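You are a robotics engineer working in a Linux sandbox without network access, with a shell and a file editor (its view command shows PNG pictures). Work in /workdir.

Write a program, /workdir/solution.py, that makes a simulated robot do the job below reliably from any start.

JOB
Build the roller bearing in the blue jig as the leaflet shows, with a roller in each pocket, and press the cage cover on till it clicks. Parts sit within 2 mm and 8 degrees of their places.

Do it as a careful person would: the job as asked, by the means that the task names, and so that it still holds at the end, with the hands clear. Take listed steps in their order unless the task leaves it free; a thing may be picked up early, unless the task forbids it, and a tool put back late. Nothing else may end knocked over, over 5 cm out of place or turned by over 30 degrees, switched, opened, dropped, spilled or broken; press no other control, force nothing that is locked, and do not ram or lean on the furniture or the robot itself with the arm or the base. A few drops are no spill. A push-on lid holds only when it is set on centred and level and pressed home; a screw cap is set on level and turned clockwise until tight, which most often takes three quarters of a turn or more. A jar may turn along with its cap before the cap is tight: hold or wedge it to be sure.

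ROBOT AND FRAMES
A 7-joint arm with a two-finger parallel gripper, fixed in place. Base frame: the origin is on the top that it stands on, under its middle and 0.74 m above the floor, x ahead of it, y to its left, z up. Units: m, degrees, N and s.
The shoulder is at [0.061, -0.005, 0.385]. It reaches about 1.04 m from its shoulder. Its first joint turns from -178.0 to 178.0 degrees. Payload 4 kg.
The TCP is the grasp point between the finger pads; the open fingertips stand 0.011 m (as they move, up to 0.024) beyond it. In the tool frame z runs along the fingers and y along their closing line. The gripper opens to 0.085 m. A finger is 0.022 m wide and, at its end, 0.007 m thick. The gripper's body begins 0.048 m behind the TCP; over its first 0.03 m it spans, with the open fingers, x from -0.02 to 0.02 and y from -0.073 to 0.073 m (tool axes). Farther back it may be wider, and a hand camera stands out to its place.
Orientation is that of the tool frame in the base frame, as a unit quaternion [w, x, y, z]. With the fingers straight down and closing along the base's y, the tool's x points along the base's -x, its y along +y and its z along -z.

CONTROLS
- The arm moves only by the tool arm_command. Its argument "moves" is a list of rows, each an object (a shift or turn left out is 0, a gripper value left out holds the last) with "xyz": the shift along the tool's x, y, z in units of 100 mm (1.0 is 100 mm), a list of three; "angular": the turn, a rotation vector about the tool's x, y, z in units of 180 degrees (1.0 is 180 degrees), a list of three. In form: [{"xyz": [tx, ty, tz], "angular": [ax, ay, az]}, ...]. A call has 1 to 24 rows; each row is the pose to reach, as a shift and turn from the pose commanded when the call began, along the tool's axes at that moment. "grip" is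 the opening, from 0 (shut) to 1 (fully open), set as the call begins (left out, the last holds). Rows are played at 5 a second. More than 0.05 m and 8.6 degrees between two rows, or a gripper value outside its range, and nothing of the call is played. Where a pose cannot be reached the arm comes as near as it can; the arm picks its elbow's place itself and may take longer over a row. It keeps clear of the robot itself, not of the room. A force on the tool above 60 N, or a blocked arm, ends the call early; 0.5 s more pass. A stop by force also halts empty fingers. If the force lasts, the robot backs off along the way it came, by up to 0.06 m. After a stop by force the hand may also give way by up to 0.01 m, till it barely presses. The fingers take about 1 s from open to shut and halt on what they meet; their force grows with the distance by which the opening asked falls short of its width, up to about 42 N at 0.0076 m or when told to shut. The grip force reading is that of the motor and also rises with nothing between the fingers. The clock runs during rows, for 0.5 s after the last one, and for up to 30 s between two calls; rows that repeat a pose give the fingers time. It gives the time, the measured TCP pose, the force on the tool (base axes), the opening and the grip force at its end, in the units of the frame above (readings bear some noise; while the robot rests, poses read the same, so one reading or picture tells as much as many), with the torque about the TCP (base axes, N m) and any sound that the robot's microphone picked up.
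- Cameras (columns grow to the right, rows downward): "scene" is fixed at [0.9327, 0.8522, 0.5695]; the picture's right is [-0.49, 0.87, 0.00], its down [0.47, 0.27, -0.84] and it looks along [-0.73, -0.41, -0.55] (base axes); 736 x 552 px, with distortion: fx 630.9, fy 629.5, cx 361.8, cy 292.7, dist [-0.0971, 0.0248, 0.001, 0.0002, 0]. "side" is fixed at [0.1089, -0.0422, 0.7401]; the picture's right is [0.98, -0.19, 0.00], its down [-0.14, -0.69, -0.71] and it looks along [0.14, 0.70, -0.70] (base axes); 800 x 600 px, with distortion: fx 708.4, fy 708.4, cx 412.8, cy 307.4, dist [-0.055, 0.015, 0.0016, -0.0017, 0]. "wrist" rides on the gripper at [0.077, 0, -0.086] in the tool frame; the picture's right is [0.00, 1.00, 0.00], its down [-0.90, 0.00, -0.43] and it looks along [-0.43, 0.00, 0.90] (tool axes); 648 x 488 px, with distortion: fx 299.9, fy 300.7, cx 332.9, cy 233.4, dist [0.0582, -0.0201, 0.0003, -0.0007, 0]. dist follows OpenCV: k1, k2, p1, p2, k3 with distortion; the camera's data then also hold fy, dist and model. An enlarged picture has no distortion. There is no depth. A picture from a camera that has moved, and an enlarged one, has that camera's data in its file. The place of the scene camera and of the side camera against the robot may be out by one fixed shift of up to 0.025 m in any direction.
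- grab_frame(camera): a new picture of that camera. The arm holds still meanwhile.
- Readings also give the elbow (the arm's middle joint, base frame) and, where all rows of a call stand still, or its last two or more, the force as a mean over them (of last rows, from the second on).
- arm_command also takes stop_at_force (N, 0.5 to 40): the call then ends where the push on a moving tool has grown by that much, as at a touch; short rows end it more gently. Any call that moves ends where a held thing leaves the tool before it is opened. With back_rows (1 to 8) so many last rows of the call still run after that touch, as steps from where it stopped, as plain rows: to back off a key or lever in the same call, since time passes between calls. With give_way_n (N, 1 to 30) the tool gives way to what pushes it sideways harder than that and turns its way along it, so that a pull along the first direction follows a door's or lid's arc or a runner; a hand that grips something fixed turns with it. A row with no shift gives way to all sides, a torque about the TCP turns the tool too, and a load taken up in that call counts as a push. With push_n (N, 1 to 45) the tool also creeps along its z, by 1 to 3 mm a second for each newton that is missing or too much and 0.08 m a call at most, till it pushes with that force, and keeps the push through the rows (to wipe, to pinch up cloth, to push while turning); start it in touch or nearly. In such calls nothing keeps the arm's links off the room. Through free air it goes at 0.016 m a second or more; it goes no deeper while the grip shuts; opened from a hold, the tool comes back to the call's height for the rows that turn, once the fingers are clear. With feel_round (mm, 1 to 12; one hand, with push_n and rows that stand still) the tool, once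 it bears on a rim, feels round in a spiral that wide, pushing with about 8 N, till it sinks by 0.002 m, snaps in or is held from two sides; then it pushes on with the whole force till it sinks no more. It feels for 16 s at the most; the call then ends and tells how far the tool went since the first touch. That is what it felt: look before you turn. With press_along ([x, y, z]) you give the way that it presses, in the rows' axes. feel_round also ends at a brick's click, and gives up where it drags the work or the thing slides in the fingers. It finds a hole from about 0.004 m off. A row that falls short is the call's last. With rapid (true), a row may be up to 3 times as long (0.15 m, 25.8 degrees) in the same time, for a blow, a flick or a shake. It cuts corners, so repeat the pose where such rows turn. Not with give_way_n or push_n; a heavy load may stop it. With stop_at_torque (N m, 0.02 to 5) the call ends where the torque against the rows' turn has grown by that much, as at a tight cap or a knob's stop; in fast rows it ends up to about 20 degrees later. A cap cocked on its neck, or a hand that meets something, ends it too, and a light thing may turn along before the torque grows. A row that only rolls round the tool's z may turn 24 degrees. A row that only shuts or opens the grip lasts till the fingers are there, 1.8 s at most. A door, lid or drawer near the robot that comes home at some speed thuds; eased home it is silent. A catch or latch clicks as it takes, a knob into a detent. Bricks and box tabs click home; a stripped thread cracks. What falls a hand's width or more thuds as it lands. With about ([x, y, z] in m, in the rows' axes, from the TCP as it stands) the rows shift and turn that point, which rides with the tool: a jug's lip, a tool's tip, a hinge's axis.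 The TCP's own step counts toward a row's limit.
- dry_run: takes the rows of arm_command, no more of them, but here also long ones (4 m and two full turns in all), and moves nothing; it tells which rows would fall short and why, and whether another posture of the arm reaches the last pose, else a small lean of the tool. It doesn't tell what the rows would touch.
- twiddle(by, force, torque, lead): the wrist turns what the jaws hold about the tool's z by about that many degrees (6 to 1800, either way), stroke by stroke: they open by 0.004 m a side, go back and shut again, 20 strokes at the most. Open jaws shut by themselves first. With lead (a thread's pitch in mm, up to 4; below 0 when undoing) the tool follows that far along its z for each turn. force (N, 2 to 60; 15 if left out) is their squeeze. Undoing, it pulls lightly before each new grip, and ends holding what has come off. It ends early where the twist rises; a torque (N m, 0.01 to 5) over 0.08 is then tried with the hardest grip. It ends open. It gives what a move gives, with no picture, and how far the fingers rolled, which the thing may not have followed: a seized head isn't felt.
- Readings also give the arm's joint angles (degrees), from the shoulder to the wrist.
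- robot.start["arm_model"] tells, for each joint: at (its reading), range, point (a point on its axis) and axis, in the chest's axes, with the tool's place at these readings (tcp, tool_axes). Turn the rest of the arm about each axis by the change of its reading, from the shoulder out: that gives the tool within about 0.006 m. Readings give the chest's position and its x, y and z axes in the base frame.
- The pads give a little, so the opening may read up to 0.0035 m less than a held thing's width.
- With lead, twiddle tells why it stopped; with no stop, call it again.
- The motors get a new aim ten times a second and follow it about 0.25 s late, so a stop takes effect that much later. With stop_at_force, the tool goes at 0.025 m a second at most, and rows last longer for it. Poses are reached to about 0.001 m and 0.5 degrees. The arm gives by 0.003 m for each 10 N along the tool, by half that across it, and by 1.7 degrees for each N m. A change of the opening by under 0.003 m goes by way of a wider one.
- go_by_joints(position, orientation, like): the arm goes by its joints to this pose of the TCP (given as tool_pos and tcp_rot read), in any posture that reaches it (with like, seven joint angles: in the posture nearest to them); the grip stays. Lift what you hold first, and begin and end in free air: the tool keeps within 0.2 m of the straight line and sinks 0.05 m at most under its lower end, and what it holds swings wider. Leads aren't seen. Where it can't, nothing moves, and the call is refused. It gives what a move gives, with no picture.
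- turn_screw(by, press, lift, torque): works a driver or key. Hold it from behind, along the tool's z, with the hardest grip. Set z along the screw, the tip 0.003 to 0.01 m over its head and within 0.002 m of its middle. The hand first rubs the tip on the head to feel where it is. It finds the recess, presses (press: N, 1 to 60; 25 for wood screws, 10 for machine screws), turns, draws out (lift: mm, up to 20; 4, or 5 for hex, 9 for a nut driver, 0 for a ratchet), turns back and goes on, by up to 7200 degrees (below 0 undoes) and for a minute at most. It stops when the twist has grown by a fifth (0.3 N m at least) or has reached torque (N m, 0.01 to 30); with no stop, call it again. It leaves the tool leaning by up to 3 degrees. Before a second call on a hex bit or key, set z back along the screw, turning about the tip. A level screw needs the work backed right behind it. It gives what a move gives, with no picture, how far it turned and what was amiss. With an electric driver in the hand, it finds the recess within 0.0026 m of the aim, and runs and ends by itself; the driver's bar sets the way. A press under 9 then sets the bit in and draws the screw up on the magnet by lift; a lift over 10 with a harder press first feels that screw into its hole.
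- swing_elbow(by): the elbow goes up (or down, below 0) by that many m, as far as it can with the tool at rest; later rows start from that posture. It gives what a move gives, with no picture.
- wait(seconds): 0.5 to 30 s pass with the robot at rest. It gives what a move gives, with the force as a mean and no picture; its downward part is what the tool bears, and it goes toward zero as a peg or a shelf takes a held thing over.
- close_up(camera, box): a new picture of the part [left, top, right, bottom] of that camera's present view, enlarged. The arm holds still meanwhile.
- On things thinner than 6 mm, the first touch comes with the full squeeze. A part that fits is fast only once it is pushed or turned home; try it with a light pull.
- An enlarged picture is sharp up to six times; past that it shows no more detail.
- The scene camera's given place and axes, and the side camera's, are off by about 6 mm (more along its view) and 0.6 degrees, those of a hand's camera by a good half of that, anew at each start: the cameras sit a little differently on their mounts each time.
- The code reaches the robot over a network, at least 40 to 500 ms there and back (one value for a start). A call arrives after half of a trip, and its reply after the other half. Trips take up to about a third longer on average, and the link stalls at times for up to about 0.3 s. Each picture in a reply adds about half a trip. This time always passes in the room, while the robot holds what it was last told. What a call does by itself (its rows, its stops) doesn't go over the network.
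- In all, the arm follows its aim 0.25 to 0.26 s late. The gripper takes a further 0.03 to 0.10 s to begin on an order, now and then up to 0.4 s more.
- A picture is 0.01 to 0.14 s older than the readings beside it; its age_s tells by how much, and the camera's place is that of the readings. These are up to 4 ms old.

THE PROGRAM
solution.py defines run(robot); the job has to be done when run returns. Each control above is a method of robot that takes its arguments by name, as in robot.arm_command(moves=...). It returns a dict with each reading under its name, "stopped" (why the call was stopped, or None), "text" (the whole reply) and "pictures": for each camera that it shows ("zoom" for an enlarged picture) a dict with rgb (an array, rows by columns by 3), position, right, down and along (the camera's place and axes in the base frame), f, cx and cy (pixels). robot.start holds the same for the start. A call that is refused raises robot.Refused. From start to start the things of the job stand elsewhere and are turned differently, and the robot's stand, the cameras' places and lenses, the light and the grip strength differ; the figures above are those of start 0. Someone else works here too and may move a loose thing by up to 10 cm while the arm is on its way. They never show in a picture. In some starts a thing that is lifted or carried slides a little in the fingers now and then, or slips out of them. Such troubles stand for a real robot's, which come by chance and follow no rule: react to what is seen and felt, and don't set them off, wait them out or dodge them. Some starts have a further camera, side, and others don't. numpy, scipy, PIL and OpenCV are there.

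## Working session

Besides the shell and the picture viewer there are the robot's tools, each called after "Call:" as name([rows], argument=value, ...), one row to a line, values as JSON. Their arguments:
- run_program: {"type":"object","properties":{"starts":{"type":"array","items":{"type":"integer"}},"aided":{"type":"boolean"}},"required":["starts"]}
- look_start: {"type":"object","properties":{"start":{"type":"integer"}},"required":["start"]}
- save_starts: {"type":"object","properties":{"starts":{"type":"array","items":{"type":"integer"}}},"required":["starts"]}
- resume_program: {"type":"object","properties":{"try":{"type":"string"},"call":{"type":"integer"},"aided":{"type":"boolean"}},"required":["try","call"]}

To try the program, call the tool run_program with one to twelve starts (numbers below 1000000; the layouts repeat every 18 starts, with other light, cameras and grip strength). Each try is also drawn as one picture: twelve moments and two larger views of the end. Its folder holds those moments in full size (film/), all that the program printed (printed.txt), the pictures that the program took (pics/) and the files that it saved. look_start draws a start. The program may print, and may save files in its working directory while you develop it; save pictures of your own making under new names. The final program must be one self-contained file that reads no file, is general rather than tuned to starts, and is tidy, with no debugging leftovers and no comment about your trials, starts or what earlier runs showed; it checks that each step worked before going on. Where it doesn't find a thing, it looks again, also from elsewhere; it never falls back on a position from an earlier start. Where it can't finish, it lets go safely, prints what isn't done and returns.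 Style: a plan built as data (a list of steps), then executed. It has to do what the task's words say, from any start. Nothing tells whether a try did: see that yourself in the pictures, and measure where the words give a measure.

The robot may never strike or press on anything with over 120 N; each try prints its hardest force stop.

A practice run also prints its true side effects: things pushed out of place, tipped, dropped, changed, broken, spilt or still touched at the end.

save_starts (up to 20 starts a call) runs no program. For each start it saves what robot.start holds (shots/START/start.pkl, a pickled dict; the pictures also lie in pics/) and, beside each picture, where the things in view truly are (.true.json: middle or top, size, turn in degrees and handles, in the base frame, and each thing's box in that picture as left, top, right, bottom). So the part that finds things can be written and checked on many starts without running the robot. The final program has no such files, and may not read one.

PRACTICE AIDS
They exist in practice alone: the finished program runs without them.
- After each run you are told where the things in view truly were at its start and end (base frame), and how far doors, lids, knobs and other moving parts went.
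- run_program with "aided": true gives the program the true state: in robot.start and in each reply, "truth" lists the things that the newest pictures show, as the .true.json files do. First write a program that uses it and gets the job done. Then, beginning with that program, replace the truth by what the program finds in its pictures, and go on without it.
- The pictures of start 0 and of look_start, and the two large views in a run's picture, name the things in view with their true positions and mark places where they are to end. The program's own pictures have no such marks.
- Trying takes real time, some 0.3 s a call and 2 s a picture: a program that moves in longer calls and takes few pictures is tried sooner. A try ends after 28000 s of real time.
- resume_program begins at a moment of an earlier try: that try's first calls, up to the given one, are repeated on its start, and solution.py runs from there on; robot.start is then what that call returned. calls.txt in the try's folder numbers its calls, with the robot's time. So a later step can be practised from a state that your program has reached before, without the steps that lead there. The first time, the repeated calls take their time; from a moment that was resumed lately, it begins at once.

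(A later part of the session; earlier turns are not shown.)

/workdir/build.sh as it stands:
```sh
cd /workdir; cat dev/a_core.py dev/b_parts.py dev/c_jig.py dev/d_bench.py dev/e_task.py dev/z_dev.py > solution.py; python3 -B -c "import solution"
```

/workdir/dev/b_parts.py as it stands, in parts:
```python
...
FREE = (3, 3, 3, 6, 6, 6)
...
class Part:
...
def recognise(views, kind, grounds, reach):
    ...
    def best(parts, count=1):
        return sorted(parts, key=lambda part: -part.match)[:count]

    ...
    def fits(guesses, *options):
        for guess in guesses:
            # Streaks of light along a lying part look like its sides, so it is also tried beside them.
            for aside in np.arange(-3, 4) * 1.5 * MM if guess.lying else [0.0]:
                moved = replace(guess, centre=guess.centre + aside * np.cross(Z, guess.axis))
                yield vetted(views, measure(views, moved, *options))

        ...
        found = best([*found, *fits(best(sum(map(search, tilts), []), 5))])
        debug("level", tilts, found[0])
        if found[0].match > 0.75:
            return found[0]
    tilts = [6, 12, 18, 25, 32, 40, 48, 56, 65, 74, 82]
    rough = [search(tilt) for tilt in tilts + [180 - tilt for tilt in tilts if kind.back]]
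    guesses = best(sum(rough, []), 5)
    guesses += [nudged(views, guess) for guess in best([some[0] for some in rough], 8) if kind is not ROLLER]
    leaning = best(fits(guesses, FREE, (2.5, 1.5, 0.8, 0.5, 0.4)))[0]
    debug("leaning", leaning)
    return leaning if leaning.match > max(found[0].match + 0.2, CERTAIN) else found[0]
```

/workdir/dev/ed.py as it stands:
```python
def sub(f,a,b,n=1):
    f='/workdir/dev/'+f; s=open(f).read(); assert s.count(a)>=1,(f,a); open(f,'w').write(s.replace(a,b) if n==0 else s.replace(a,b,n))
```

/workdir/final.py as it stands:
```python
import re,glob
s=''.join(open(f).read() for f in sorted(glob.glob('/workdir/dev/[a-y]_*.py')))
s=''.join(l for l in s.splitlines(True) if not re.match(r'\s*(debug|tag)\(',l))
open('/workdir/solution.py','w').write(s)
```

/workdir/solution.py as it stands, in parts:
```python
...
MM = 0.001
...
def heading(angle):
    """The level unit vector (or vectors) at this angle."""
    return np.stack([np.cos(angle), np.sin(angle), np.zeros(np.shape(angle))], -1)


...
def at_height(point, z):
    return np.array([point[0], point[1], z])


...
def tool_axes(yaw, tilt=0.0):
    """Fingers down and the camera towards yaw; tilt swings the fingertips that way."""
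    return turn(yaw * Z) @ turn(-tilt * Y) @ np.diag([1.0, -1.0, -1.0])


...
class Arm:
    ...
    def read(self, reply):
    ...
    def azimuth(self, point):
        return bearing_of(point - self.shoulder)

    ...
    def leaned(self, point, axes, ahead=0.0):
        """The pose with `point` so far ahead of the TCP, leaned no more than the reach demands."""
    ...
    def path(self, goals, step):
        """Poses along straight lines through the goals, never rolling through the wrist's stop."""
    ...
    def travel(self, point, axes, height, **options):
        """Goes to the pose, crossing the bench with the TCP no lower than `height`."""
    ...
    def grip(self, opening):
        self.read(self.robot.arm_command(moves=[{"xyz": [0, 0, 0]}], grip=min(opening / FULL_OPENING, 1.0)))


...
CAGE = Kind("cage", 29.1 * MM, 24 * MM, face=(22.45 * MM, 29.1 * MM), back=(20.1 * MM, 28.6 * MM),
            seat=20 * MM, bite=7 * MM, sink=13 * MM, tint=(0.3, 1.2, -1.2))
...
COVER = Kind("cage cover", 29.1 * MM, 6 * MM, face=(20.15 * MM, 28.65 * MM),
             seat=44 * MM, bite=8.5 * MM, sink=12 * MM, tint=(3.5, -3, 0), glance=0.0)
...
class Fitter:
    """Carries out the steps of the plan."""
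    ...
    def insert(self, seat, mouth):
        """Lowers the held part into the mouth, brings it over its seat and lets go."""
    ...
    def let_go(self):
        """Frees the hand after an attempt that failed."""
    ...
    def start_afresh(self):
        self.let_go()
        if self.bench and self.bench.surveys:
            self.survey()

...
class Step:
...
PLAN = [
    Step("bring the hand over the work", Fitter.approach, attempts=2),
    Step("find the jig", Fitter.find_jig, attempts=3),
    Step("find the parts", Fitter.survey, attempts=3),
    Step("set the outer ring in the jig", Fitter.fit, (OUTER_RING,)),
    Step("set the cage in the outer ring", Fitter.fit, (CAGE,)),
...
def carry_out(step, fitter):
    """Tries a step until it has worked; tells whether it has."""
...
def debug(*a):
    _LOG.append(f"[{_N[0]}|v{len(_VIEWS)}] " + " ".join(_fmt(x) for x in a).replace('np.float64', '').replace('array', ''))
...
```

```bash
cd /workdir/dev; cat > /tmp/e.py <<'E'
import sys; sys.path.insert(0,'/workdir/dev')
from ed import sub
sub('b_parts.py','''    leaning = best(fits(guesses, FREE, (2.5, 1.5, 0.8, 0.5, 0.4)))[0]
''','''    leaning = best(found + [part for part in fits(guesses, FREE, (2.5, 1.5, 0.8, 0.5, 0.4))
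                            if part.centre[2] > part.half_height - 3 * MM])[0]
''')
E
python3 /tmp/e.py; cd ..; python3 final.py; awk 'length>120{print FILENAME": "FNR}' solution.py; python3 -m pyflakes solution.py 2>&1 | head; python3 -c "import ast;ast.parse(open('solution.py').read())"; diff dev/final_026.txt solution.py | grep '^>' | cut -c3- | sed -n '1,400p' | grep -n "debug\|tag(" ; sed -n '/^def recognise/,/^# ----/p' solution.py
```

```text
python3.13: No module named pyflakes
def recognise(views, kind, grounds, reach):
    """The best match for such a part near one of the ground points: upright, overturned or leaning."""
    def best(parts, count=1):
        return sorted(parts, key=lambda part: -part.match)[:count]

    def search(tilt):
        # The rim of a large part moves far from one tipped guess to the next, so a coarse search is as good.
        step = 0.3 * MM if tilt % 180 == 0 else max(0.3 * MM if tilt == 90 else 0.7 * MM, kind.radius / 30)
        some = grounds[::2] if step > 0.7 * MM and len(grounds) > 5 else grounds
        return best([slide(views, postures(kind, ground, tilt), reach, step) for ground in some], 5)

    def fits(guesses, *options):
        for guess in guesses:
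            # Streaks of light along a lying part look like its sides, so it is also tried beside them.
            for aside in np.arange(-3, 4) * 1.5 * MM if guess.lying else [0.0]:
                moved = replace(guess, centre=guess.centre + aside * np.cross(Z, guess.axis))
                yield vetted(views, measure(views, moved, *options))

    found = []
    for tilts in ([0, 180] if kind.back else [0], [] if kind is COVER else [90]):
        found = best([*found, *fits(best(sum(map(search, tilts), []), 5))])
        if found[0].match > 0.75:
            return found[0]
    tilts = [6, 12, 18, 25, 32, 40, 48, 56, 65, 74, 82]
    rough = [search(tilt) for tilt in tilts + [180 - tilt for tilt in tilts if kind.back]]
    guesses = best(sum(rough, []), 5)
    guesses += [nudged(views, guess) for guess in best([some[0] for some in rough], 8) if kind is not ROLLER]
    leaning = best(found + [part for part in fits(guesses, FREE, (2.5, 1.5, 0.8, 0.5, 0.4))
                            if part.centre[2] > part.half_height - 3 * MM])[0]
    return leaning if leaning.match > max(found[0].match + 0.2, CERTAIN) else found[0]

# ---------------------------------------------------------------- the jig
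```

```bash
cd /workdir; cp solution.py dev/final_033.txt
```

```text
(no output)
```

Call:
run_program(starts=[1018,1019,1020,1021,1022,1023,1024,1025,1026,1027])

```text
start 1018: the program ran to its end; ended at 884 s after 640 calls; force stops 0; side effects: none; picture: runs/033_start1018/film.png
truly, at the start (base frame, m): outer ring middle [0.657, 0.033, 0.014], turned 137.0 degrees; brass cage middle [0.415, 0.354, 0.012], turned 58.0 degrees; steel roller middle [0.618, 0.342, 0.01], turned 121.0 degrees; steel roller middle [0.583, 0.22, 0.01], turned 120.0 degrees; steel roller middle [0.57, 0.08, 0.01], turned -72.0 degrees; steel roller middle [0.519, 0.355, 0.01], turned -69.0 degrees; steel roller middle [0.527, 0.111, 0.01], turned 156.0 degrees; steel roller middle [0.844, 0.268, 0.01], turned 67.0 degrees; steel roller middle [0.751, 0.15, 0.01], turned -32.0 degrees; steel roller middle [0.818, 0.162, 0.01], turned 158.0 degrees; inner ring middle [0.366, 0.198, 0.017], turned 99.0 degrees; bronze cage cover middle [0.896, 0.082, 0.017], turned -30.0 degrees; drilled beech board middle [0.71, 0.212, 0.008], turned 0.0 degrees
truly, at the end (base frame, m): outer ring middle [0.5, 0.217, 0.034], turned 167.0 degrees; brass cage middle [0.5, 0.217, 0.032], turned 46.0 degrees; steel roller middle [0.482, 0.198, 0.034], turned 141.0 degrees; steel roller middle [0.475, 0.217, 0.034], turned 100.0 degrees; steel roller middle [0.519, 0.199, 0.034], turned -124.0 degrees; steel roller middle [0.519, 0.236, 0.034], turned -53.0 degrees; steel roller middle [0.501, 0.191, 0.034], turned -121.0 degrees; steel roller middle [0.482, 0.235, 0.034], turned 4.0 degrees; steel roller middle [0.526, 0.217, 0.034], turned -125.0 degrees;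 steel roller middle [0.5, 0.243, 0.034], turned -126.0 degrees; inner ring middle [0.5, 0.217, 0.037], turned 100.0 degrees; bronze cage cover middle [0.5, 0.217, 0.047], turned -38.0 degrees; drilled beech board middle [0.71, 0.212, 0.008], turned 0.0 degrees; leaflet middle [0.479, 0.543, 0.133], turned -10.0 degrees
The bearing is built.

start 1019: the program ran to its end; ended at 789 s after 680 calls; force stops 0; side effects: none; picture: runs/033_start1019/film.png
truly, at the start (base frame, m): outer ring middle [0.401, -0.097, 0.014], turned 35.0 degrees; brass cage middle [0.225, -0.093, 0.012], turned -75.0 degrees; steel roller middle [0.652, -0.139, 0.01], turned -103.0 degrees; steel roller middle [0.608, -0.351, 0.01], turned 61.0 degrees; steel roller middle [0.455, -0.212, 0.018], turned -115.0 degrees; steel roller middle [0.537, -0.146, 0.01], turned 166.0 degrees; steel roller middle [0.817, -0.17, 0.01], turned -49.0 degrees; steel roller middle [0.633, -0.3, 0.01], turned -153.0 degrees; steel roller middle [0.712, -0.164, 0.01], turned 8.0 degrees; steel roller middle [0.362, -0.326, 0.01], turned 178.0 degrees; inner ring middle [0.193, -0.224, 0.017], turned -133.0 degrees; bronze cage cover middle [0.759, -0.359, 0.017], turned 26.0 degrees; leaflet middle [0.376, 0.12, 0.133], turned -14.0 degrees; drilled beech board middle [0.61, -0.238, 0.008], turned 0.0 degrees
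truly, at the end (base frame, m): outer ring middle [0.4, -0.233, 0.034], turned 19.0 degrees; brass cage middle [0.4, -0.233, 0.032], turned -90.0 degrees; steel roller middle [0.426, -0.233, 0.034], turned -87.0 degrees; steel roller middle [0.418, -0.251, 0.034], turned 49.0 degrees; steel roller middle [0.374, -0.233, 0.034], turned -118.0 degrees; steel roller middle [0.382, -0.252, 0.034], turned -133.0 degrees; steel roller middle [0.381, -0.215, 0.034], turned -77.0 degrees; steel roller middle [0.4, -0.259, 0.034], turned -140.0 degrees; steel roller middle [0.4, -0.207, 0.034], turned -65.0 degrees; steel roller middle [0.418, -0.215, 0.034], turned -74.0 degrees; inner ring middle [0.4, -0.233, 0.037], turned -104.0 degrees; bronze cage cover middle [0.4, -0.233, 0.047], turned 39.0 degrees; drilled beech board middle [0.61, -0.238, 0.008], turned 0.0 degrees; leaflet middle [0.376, 0.12, 0.133], turned -14.0 degrees
put a roller in pocket 5: the fingers missed the roller
The bearing is built.

start 1020: the program ran to its end; ended at 1094 s after 773 calls; force stops 0; side effects: none; picture: runs/033_start1020/film.png
truly, at the start (base frame, m): outer ring middle [0.104, 0.319, 0.014], turned -52.0 degrees; brass cage middle [0.258, 0.36, 0.012], turned -109.0 degrees; steel roller middle [0.246, 0.196, 0.018], turned -3.0 degrees; steel roller middle [0.589, 0.116, 0.01], turned 59.0 degrees; steel roller middle [0.554, 0.221, 0.01], turned -27.0 degrees; steel roller middle [0.765, 0.24, 0.01], turned -143.0 degrees; steel roller middle [0.735, 0.19, 0.01], turned 21.0 degrees; steel roller middle [0.428, 0.105, 0.01], turned -174.0 degrees; steel roller middle [0.677, 0.142, 0.01], turned 33.0 degrees; steel roller middle [0.62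, 0.32, 0.01], turned -120.0 degrees; inner ring middle [0.344, 0.109, 0.017], turned -150.0 degrees; bronze cage cover middle [0.655, 0.243, 0.017], turned 26.0 degrees; drilled beech board middle [0.493, 0.27, 0.008], turned 8.0 degrees; ribbed beech block middle [0.655, 0.243, 0.007], turned 26.0 degrees
truly, at the end (base frame, m): outer ring middle [0.3, 0.217, 0.034], turned -105.0 degrees; brass cage middle [0.3, 0.217, 0.032], turned -135.0 degrees; steel roller middle [0.281, 0.198, 0.034], turned 13.0 degrees; steel roller middle [0.318, 0.198, 0.034], turned -5.0 degrees; steel roller middle [0.3, 0.191, 0.034], turned -35.0 degrees; steel roller middle [0.281, 0.236, 0.034], turned -37.0 degrees; steel roller middle [0.3, 0.243, 0.034], turned 105.0 degrees; steel roller middle [0.273, 0.217, 0.034], turned 62.0 degrees; steel roller middle [0.318, 0.235, 0.034], turned 55.0 degrees; steel roller middle [0.326, 0.216, 0.034], turned -145.0 degrees; inner ring middle [0.3, 0.217, 0.037], turned -143.0 degrees; bronze cage cover middle [0.3, 0.217, 0.047], turned 101.0 degrees; drilled beech board middle [0.494, 0.271, 0.008], turned 8.0 degrees; leaflet middle [0.268, 0.569, 0.133], turned -3.0 degrees; ribbed beech block middle [0.655, 0.243, 0.007], turned 26.0 degrees
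put a roller in pocket 1: stopped in row 7: the held thing left the tool
The bearing is built.

start 1021: the program ran to its end; ended at 706 s after 634 calls; force stops 0; side effects: none; picture: runs/033_start1021/film.png
truly, at the start (base frame, m): outer ring middle [0.339, -0.373, 0.014], turned -67.0 degrees; brass cage middle [0.453, -0.11, 0.012], turned -120.0 degrees; steel roller middle [0.556, -0.163, 0.01], turned -165.0 degrees; steel roller middle [0.539, -0.322, 0.01], turned 130.0 degrees; steel roller middle [0.68, -0.299, 0.01], turned 77.0 degrees; steel roller middle [0.618, -0.161, 0.01], turned 151.0 degrees; steel roller middle [0.282, -0.151, 0.01], turned 46.0 degrees; steel roller middle [0.8, -0.32, 0.01], turned -48.0 degrees; steel roller middle [0.297, -0.188, 0.01], turned 78.0 degrees; steel roller middle [0.357, -0.12, 0.01], turned 36.0 degrees; inner ring middle [0.191, -0.244, 0.017], turned 109.0 degrees; bronze cage cover middle [0.794, -0.144, 0.017], turned 13.0 degrees; drilled beech board middle [0.61, -0.238, 0.008], turned 0.0 degrees; ribbed beech block middle [0.794, -0.144, 0.007], turned 13.0 degrees; leaflet middle [0.399, 0.112, 0.133], turned 6.0 degrees
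truly, at the end (base frame, m): outer ring middle [0.4, -0.233, 0.034], turned -46.0 degrees; brass cage middle [0.4, -0.233, 0.032], turned -135.0 degrees; steel roller middle [0.374, -0.233, 0.034], turned -145.0 degrees; steel roller middle [0.381, -0.251, 0.034], turned -149.0 degrees; steel roller middle [0.418, -0.251, 0.034], turned 126.0 degrees; steel roller middle [0.4, -0.259, 0.034], turned 80.0 degrees; steel roller middle [0.4, -0.206, 0.034], turned -8.0 degrees; steel roller middle [0.381, -0.214, 0.034], turned -83.0 degrees; steel roller middle [0.418, -0.215, 0.034], turned 165.0 degrees; steel roller middle [0.426, -0.233, 0.034], turned 57.0 degrees; inner ring middle [0.4, -0.233, 0.037], turned 139.0 degrees; bronze cage cover middle [0.4, -0.233, 0.047], turned 43.0 degrees; drilled beech board middle [0.61, -0.238, 0.008], turned 0.0 degrees; leaflet middle [0.399, 0.112, 0.133], turned 6.0 degrees
The bearing is built.

start 1022: the program ran to its end; ended at 1005 s after 713 calls; force stops 0; side effects: none; picture: runs/033_start1022/film.png
truly, at the start (base frame, m): outer ring middle [0.259, -0.284, 0.014], turned -76.0 degrees; brass cage middle [0.457, -0.327, 0.012], turned 118.0 degrees; steel roller middle [0.567, -0.05, 0.01], turned -145.0 degrees; steel roller middle [0.512, -0.075, 0.01], turned 86.0 degrees; steel roller middle [0.758, -0.146, 0.01], turned -7.0 degrees; steel roller middle [0.42, -0.117, 0.01], turned -125.0 degrees; steel roller middle [0.594, -0.289, 0.01], turned -64.0 degrees; steel roller middle [0.773, -0.277, 0.01], turned -11.0 degrees; steel roller middle [0.336, -0.179, 0.018], turned 94.0 degrees; steel roller middle [0.861, -0.182, 0.01], turned -32.0 degrees; inner ring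 middle [0.287, -0.1, 0.017], turned 43.0 degrees; bronze cage cover middle [0.689, -0.075, 0.017], turned -13.0 degrees; drilled beech board middle [0.61, -0.188, 0.008], turned 0.0 degrees
truly, at the end (base frame, m): outer ring middle [0.4, -0.183, 0.034], turned -58.0 degrees; brass cage middle [0.4, -0.183, 0.032], turned 92.0 degrees; steel roller middle [0.42, -0.201, 0.034], turned 174.0 degrees; steel roller middle [0.382, -0.202, 0.034], turned 150.0 degrees; steel roller middle [0.418, -0.164, 0.034], turned 60.0 degrees; steel roller middle [0.374, -0.184, 0.034], turned -32.0 degrees; steel roller middle [0.401, -0.21, 0.034], turned -121.0 degrees; steel roller middle [0.399, -0.157, 0.034], turned -77.0 degrees; steel roller middle [0.426, -0.182, 0.034], turned 105.0 degrees; steel roller middle [0.381, -0.166, 0.034], turned -52.0 degrees; inner ring middle [0.4, -0.183, 0.037], turned 34.0 degrees; bronze cage cover middle [0.4, -0.183, 0.047], turned -103.0 degrees; drilled beech board middle [0.61, -0.188, 0.008], turned 0.0 degrees; leaflet middle [0.362, 0.127, 0.133], turned 2.0 degrees; ribbed beech block middle [0.689, -0.075, 0.007], turned -13.0 degrees
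set the outer ring in the jig: the outer ring is no longer where it was
The bearing is built.

start 1023: the program ran to its end; ended at 815 s after 702 calls; force stops 0; side effects: none; picture: runs/033_start1023/film.png
truly, at the start (base frame, m): outer ring middle [0.316, 0.204, 0.014], turned -141.0 degrees; brass cage middle [0.333, 0.368, 0.012], turned 144.0 degrees; steel roller middle [0.753, 0.137, 0.01], turned 56.0 degrees; steel roller middle [0.605, 0.355, 0.01], turned -176.0 degrees; steel roller middle [0.859, 0.188, 0.01], turned 91.0 degrees; steel roller middle [0.941, 0.275, 0.01], turned 16.0 degrees; steel roller middle [0.719, 0.107, 0.01], turned -3.0 degrees; steel roller middle [0.393, 0.296, 0.01], turned -29.0 degrees; steel roller middle [0.537, 0.145, 0.01], turned 150.0 degrees; steel roller middle [0.644, 0.301, 0.01], turned 36.0 degrees; inner ring middle [0.217, 0.047, 0.017], turned 37.0 degrees; bronze cage cover middle [0.901, 0.154, 0.017], turned -22.0 degrees; bronze guide bush middle [0.087, 0.242, 0.013], turned 0.0 degrees; leaflet middle [0.548, 0.562, 0.133], turned 5.0 degrees; round die insert middle [0.08, 0.172, 0.007], turned 0.0 degrees; bronze guide bush middle [0.025, 0.242, 0.013], turned 0.0 degrees
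truly, at the end (base frame, m): outer ring middle [0.5, 0.217, 0.034], turned -149.0 degrees; brass cage middle [0.5, 0.217, 0.032], turned 134.0 degrees; steel roller middle [0.474, 0.218, 0.034], turned 38.0 degrees; steel roller middle [0.5, 0.243, 0.034], turned -126.0 degrees; steel roller middle [0.499, 0.191, 0.034], turned 168.0 degrees; steel roller middle [0.518, 0.198, 0.034], turned -38.0 degrees; steel roller middle [0.482, 0.236, 0.034], turned -59.0 degrees; steel roller middle [0.481, 0.199, 0.034], turned -37.0 degrees; steel roller middle [0.518, 0.235, 0.034], turned -179.0 degrees; steel roller middle [0.526, 0.217, 0.034], turned 10.0 degrees; inner ring middle [0.5, 0.217, 0.037], turned 55.0 degrees; bronze cage cover middle [0.5, 0.217, 0.047], turned 30.0 degrees; drilled beech board middle [0.71, 0.212, 0.008], turned 0.0 degrees; leaflet middle [0.548, 0.562, 0.133], turned 5.0 degrees
The bearing is built.

start 1024: the program ran to its end; ended at 1102 s after 939 calls; force stops 0; side effects: none; picture: runs/033_start1024/film.png
truly, at the start (base frame, m): outer ring middle [0.61, 0.345, 0.014], turned -57.0 degrees; brass cage middle [0.346, 0.226, 0.012], turned -147.0 degrees; steel roller middle [0.693, 0.124, 0.01], turned -157.0 degrees; steel roller middle [0.538, 0.11, 0.01], turned 42.0 degrees; steel roller middle [0.861, 0.258, 0.01], turned 8.0 degrees; steel roller middle [0.751, 0.135, 0.01], turned 17.0 degrees; steel roller middle [0.414, 0.334, 0.01], turned -173.0 degrees; steel roller middle [0.531, 0.269, 0.018], turned 101.0 degrees; steel roller middle [0.529, 0.347, 0.01], turned 149.0 degrees; steel roller middle [0.558, 0.195, 0.018], turned -31.0 degrees; inner ring middle [0.384, 0.023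, 0.017], turned 132.0 degrees; bronze cage cover middle [0.764, 0.324, 0.017], turned -4.0 degrees; drilled beech board middle [0.71, 0.212, 0.008], turned 0.0 degrees
truly, at the end (base frame, m): outer ring middle [0.5, 0.217, 0.034], turned -58.0 degrees; brass cage middle [0.5, 0.217, 0.032], turned -135.0 degrees; steel roller middle [0.499, 0.191, 0.034], turned -77.0 degrees; steel roller middle [0.481, 0.199, 0.034], turned 82.0 degrees; steel roller middle [0.482, 0.235, 0.034], turned -54.0 degrees; steel roller middle [0.526, 0.217, 0.034], turned 4.0 degrees; steel roller middle [0.5, 0.243, 0.034], turned 8.0 degrees; steel roller middle [0.474, 0.217, 0.034], turned 35.0 degrees; steel roller middle [0.519, 0.198, 0.034], turned 58.0 degrees; steel roller middle [0.518, 0.236, 0.034], turned 35.0 degrees; inner ring middle [0.5, 0.217, 0.037], turned 150.0 degrees; bronze cage cover middle [0.5, 0.217, 0.047], turned -39.0 degrees; drilled beech board middle [0.71, 0.212, 0.008], turned 0.0 degrees; leaflet middle [0.497, 0.551, 0.133], turned 8.0 degrees; ribbed beech block middle [0.764, 0.324, 0.007], turned -4.0 degrees
put a roller in pocket 7: stopped in row 8: the held thing left the tool
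set the inner ring between the rollers: stopped in row 7: the held thing left the tool
set the inner ring between the rollers: stopped in row 1: the held thing left the tool
The bearing is built.

start 1025: the program ran to its end; ended at 737 s after 620 calls; force stops 0; side effects: none; picture: runs/033_start1025/film.png
truly, at the start (base frame, m): outer ring middle [0.34, -0.356, 0.014], turned 61.0 degrees; brass cage middle [0.296, -0.194, 0.012], turned -74.0 degrees; steel roller middle [0.703, -0.269, 0.01], turned 41.0 degrees; steel roller middle [0.89, -0.245, 0.01], turned -116.0 degrees; steel roller middle [0.424, -0.347, 0.01], turned -107.0 degrees; steel roller middle [0.704, -0.359, 0.01], turned -76.0 degrees; steel roller middle [0.417, -0.16, 0.01], turned 118.0 degrees; steel roller middle [0.435, -0.123, 0.01], turned -141.0 degrees; steel roller middle [0.45, -0.301, 0.01], turned 74.0 degrees; steel roller middle [0.559, -0.173, 0.01], turned -36.0 degrees; inner ring middle [0.173, -0.35, 0.017], turned 51.0 degrees; bronze cage cover middle [0.771, -0.374, 0.017], turned 0.0 degrees; leaflet middle [0.418, 0.032, 0.133], turned -2.0 degrees; drilled beech board middle [0.668, -0.215, 0.008], turned 2.0 degrees
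truly, at the end (base frame, m): outer ring middle [0.45, -0.233, 0.034], turned 83.0 degrees; brass cage middle [0.45, -0.233, 0.032], turned -89.0 degrees; steel roller middle [0.45, -0.259, 0.034], turned 37.0 degrees; steel roller middle [0.431, -0.215, 0.034], turned -145.0 degrees; steel roller middle [0.468, -0.215, 0.034], turned -7.0 degrees; steel roller middle [0.45, -0.207, 0.034], turned -139.0 degrees; steel roller middle [0.469, -0.252, 0.034], turned 104.0 degrees; steel roller middle [0.476, -0.233, 0.034], turned -122.0 degrees; steel roller middle [0.431, -0.252, 0.034], turned -169.0 degrees; steel roller middle [0.424, -0.233, 0.034], turned -11.0 degrees; inner ring middle [0.45, -0.233, 0.037], turned 95.0 degrees; bronze cage cover middle [0.45, -0.233, 0.047], turned 37.0 degrees; leaflet middle [0.418, 0.032, 0.133], turned -2.0 degrees; drilled beech board middle [0.668, -0.215, 0.008], turned 2.0 degrees; ribbed beech block middle [0.771, -0.374, 0.007], turned 0.0 degrees
The bearing is built.

start 1026: the program ran to its end; ended at 1280 s after 835 calls; force stops 0; side effects: none; picture: runs/033_start1026/film.png
truly, at the start (base frame, m): outer ring middle [0.136, 0.333, 0.014], turned -136.0 degrees; brass cage middle [0.046, 0.544, 0.012], turned 118.0 degrees; steel roller middle [0.092, 0.458, 0.01], turned -121.0 degrees; steel roller middle [0.176, 0.393, 0.01], turned 24.0 degrees; steel roller middle [0.226, 0.642, 0.01], turned -65.0 degrees; steel roller middle [0.198, 0.692, 0.01], turned -75.0 degrees; steel roller middle [0.447, 0.564, 0.01], turned 104.0 degrees; steel roller middle [0.416, 0.65, 0.01], turned 90.0 degrees; steel roller middle [0.195, 0.626, 0.007], turned -85.0 degrees; steel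 roller middle [0.401, 0.798, 0.01], turned 90.0 degrees; inner ring middle [0.007, 0.384, 0.017], turned 150.0 degrees; bronze cage cover middle [0.45, 0.734, 0.017], turned 81.0 degrees; leaflet middle [-0.08, 0.705, 0.133], turned 58.0 degrees; bronze guide bush middle [-0.11, 0.233, 0.013], turned 45.0 degrees; bronze guide bush middle [-0.154, 0.189, 0.013], turned 45.0 degrees; round die insert middle [-0.065, 0.178, 0.007], turned 45.0 degrees
truly, at the end (base frame, m): outer ring middle [0.2, 0.507, 0.034], turned -119.0 degrees; brass cage middle [0.2, 0.507, 0.032], turned 132.0 degrees; steel roller middle [0.217, 0.488, 0.034], turned -81.0 degrees; steel roller middle [0.174, 0.509, 0.034], turned -61.0 degrees; steel roller middle [0.219, 0.524, 0.034], turned -108.0 degrees; steel roller middle [0.181, 0.49, 0.034], turned -117.0 degrees; steel roller middle [0.199, 0.481, 0.034], turned 168.0 degrees; steel roller middle [0.183, 0.527, 0.034], turned 153.0 degrees; steel roller middle [0.202, 0.533, 0.034], turned -84.0 degrees; steel roller middle [0.226, 0.506, 0.034], turned 10.0 degrees; inner ring middle [0.2, 0.507, 0.037], turned 140.0 degrees; bronze cage cover middle [0.2, 0.507, 0.047], turned 157.0 degrees; drilled beech board middle [0.383, 0.555, 0.008], turned 71.0 degrees; leaflet middle [-0.08, 0.705, 0.133], turned 58.0 degrees; ribbed beech block middle [0.45, 0.734, 0.007], turned 81.0 degrees
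put a roller in pocket 3: stopped in row 11: the held thing left the tool
The bearing is built.

start 1027: the program ran to its end; ended at 1001 s after 812 calls; force stops 0; side effects: none; picture: runs/033_start1027/film.png
truly, at the start (base frame, m): outer ring middle [0.362, -0.042, 0.014], turned 50.0 degrees; brass cage middle [0.115, -0.231, 0.012], turned 0.0 degrees; steel roller middle [0.3, -0.267, 0.01], turned 74.0 degrees; steel roller middle [0.446, -0.225, 0.018], turned -124.0 degrees; steel roller middle [0.363, -0.14, 0.018], turned -21.0 degrees; steel roller middle [0.512, -0.252, 0.01], turned -155.0 degrees; steel roller middle [0.26, -0.173, 0.01], turned 61.0 degrees; steel roller middle [0.271, -0.21, 0.01], turned 29.0 degrees; steel roller middle [0.834, -0.226, 0.01], turned 25.0 degrees; steel roller middle [0.587, -0.099, 0.01], turned 20.0 degrees; inner ring middle [0.368, -0.32, 0.017], turned -148.0 degrees; bronze cage cover middle [0.77, -0.182, 0.017], turned 1.0 degrees; round die insert middle [-0.02, -0.228, 0.007], turned 0.0 degrees; bronze guide bush middle [-0.013, -0.158, 0.013], turned 0.0 degrees; round die insert middle [-0.075, -0.228, 0.007], turned 0.0 degrees; bronze guide bush middle [-0.075, -0.158, 0.013], turned 0.0 degrees
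truly, at the end (base frame, m): outer ring middle [0.4, -0.183, 0.034], turned 46.0 degrees; brass cage middle [0.4, -0.183, 0.032], turned 44.0 degrees; steel roller middle [0.426, -0.183, 0.034], turned 128.0 degrees; steel roller middle [0.381, -0.201, 0.034], turned -33.0 degrees; steel roller middle [0.418, -0.201, 0.034], turned 69.0 degrees; steel roller middle [0.374, -0.183, 0.034], turned -63.0 degrees; steel roller middle [0.4, -0.156, 0.034], turned 13.0 degrees; steel roller middle [0.419, -0.165, 0.034], turned 126.0 degrees; steel roller middle [0.381, -0.164, 0.034], turned -14.0 degrees; steel roller middle [0.4, -0.209, 0.034], turned -57.0 degrees; inner ring middle [0.4, -0.183, 0.037], turned -134.0 degrees; bronze cage cover middle [0.4, -0.183, 0.047], turned 38.0 degrees; drilled beech board middle [0.61, -0.188, 0.008], turned 0.0 degrees; leaflet middle [0.46, 0.162, 0.133], turned -9.0 degrees; ribbed beech block middle [0.77, -0.182, 0.007], turned 1.0 degrees
set the outer ring in the jig: stopped in row 7: the held thing left the tool
put a roller in pocket 4: stopped in row 1: the held thing left the tool
The bearing is built.
```

View /workdir/runs/033_start1024/film.png

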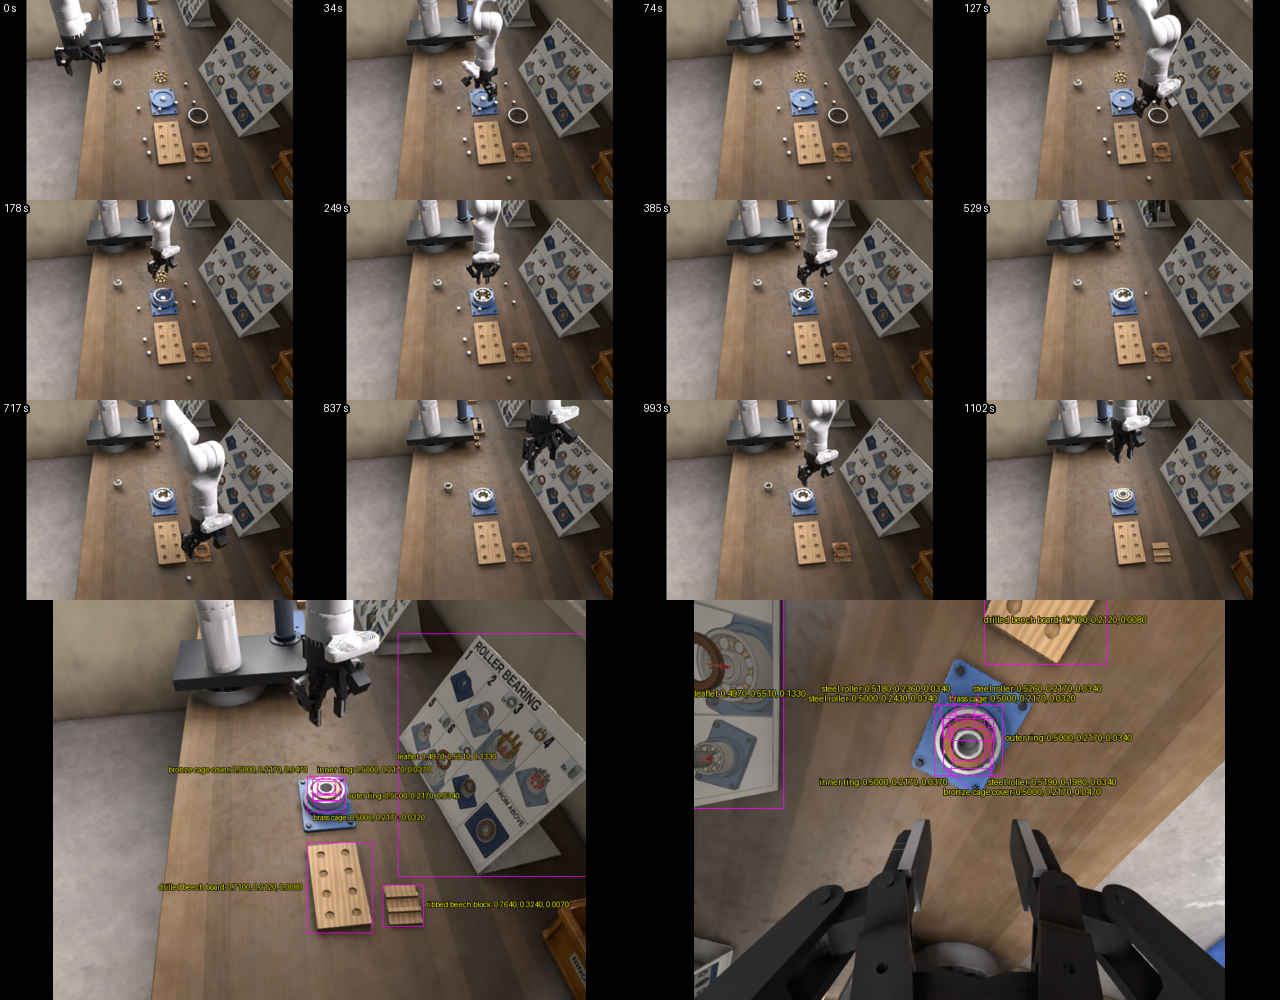

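```bash
cd /workdir; cat > dev/exp8.txt <<'E'

# ---- experiment: rings let fall at the rim of the nest, over and over
import time
class Fetched(Exception): pass
def _run(robot):
    global print
    real = print; print = lambda *a: None
    t0 = time.process_time(); f = Fitter(robot); arm = f.arm; out = []
    rng = np.random.default_rng(int(abs(robot.start['tool_pos'][0]) * 1e4))
    for step in PLAN[:4]: carry_out(step, f)
    def stop(*a): raise Fetched
    f.insert = stop
    for kind, count in ((COVER, 4), (CAGE, 2)):
        for n in range(count + 1):
            try:
                ok = carry_out(Step(kind.name, Fitter.fit, (kind,), 3), f); out.append((kind.name, n, "seated" if ok else "FAILED")); break
            except Fetched: pass
            if n == count or time.process_time() - t0 > 1500:
                out.append((kind.name, n, "ok")); f.let_go(); break
            r = rng.uniform(0.042, 0.065); p = at_height(f.bench.centre + r * heading(rng.uniform(0, 6.28)), rng.uniform(0.09, 0.105) + 0.01 * (kind is CAGE))
            arm.travel(*arm.leaned(p, tool_axes(arm.azimuth(p))), 0.125, exact=False)
            debug("DROP", kind.name, r / MM, p / MM)
            arm.grip(f.width + 12 * MM); arm.read(robot.wait(seconds=1)); arm.grip(f.width - 8 * MM)
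            f.setbacks.clear(); f.start_afresh()
    carry_out(PLAN[-1], f); print = real; print(out)
E
sh build.sh && cat dev/exp8.txt >> solution.py
```

```text
(no output)
```

```bash
cd /workdir && cp solution.py dev/solution_exp8_build.txt && python3 final.py && cmp solution.py dev/final_033.txt && echo SAME; wc solution.py; cat dev/exp8.txt; ls runs | tail -15
```

```text
SAME
 1683 10881 85675 solution.py

# ---- experiment: rings let fall at the rim of the nest, over and over
import time
class Fetched(Exception): pass
def _run(robot):
    global print
    real = print; print = lambda *a: None
    t0 = time.process_time(); f = Fitter(robot); arm = f.arm; out = []
    rng = np.random.default_rng(int(abs(robot.start['tool_pos'][0]) * 1e4))
    for step in PLAN[:4]: carry_out(step, f)
    def stop(*a): raise Fetched
    f.insert = stop
    for kind, count in ((COVER, 4), (CAGE, 2)):
        for n in range(count + 1):
            try:
                ok = carry_out(Step(kind.name, Fitter.fit, (kind,), 3), f); out.append((kind.name, n, "seated" if ok else "FAILED")); break
            except Fetched: pass
            if n == count or time.process_time() - t0 > 1500:
                out.append((kind.name, n, "ok")); f.let_go(); break
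            r = rng.uniform(0.042, 0.065); p = at_height(f.bench.centre + r * heading(rng.uniform(0, 6.28)), rng.uniform(0.09, 0.105) + 0.01 * (kind is CAGE))
            arm.travel(*arm.leaned(p, tool_axes(arm.azimuth(p))), 0.125, exact=False)
            debug("DROP", kind.name, r / MM, p / MM)
            arm.grip(f.width + 12 * MM); arm.read(robot.wait(seconds=1)); arm.grip(f.width - 8 * MM)
            f.setbacks.clear(); f.start_afresh()
    carry_out(PLAN[-1], f); print = real; print(out)
028_start1013
029_start1013
030_start1013
031_start308
032_start306
033_start1018
033_start1019
033_start1020
033_start1021
033_start1022
033_start1023
033_start1024
033_start1025
033_start1026
033_start1027
```

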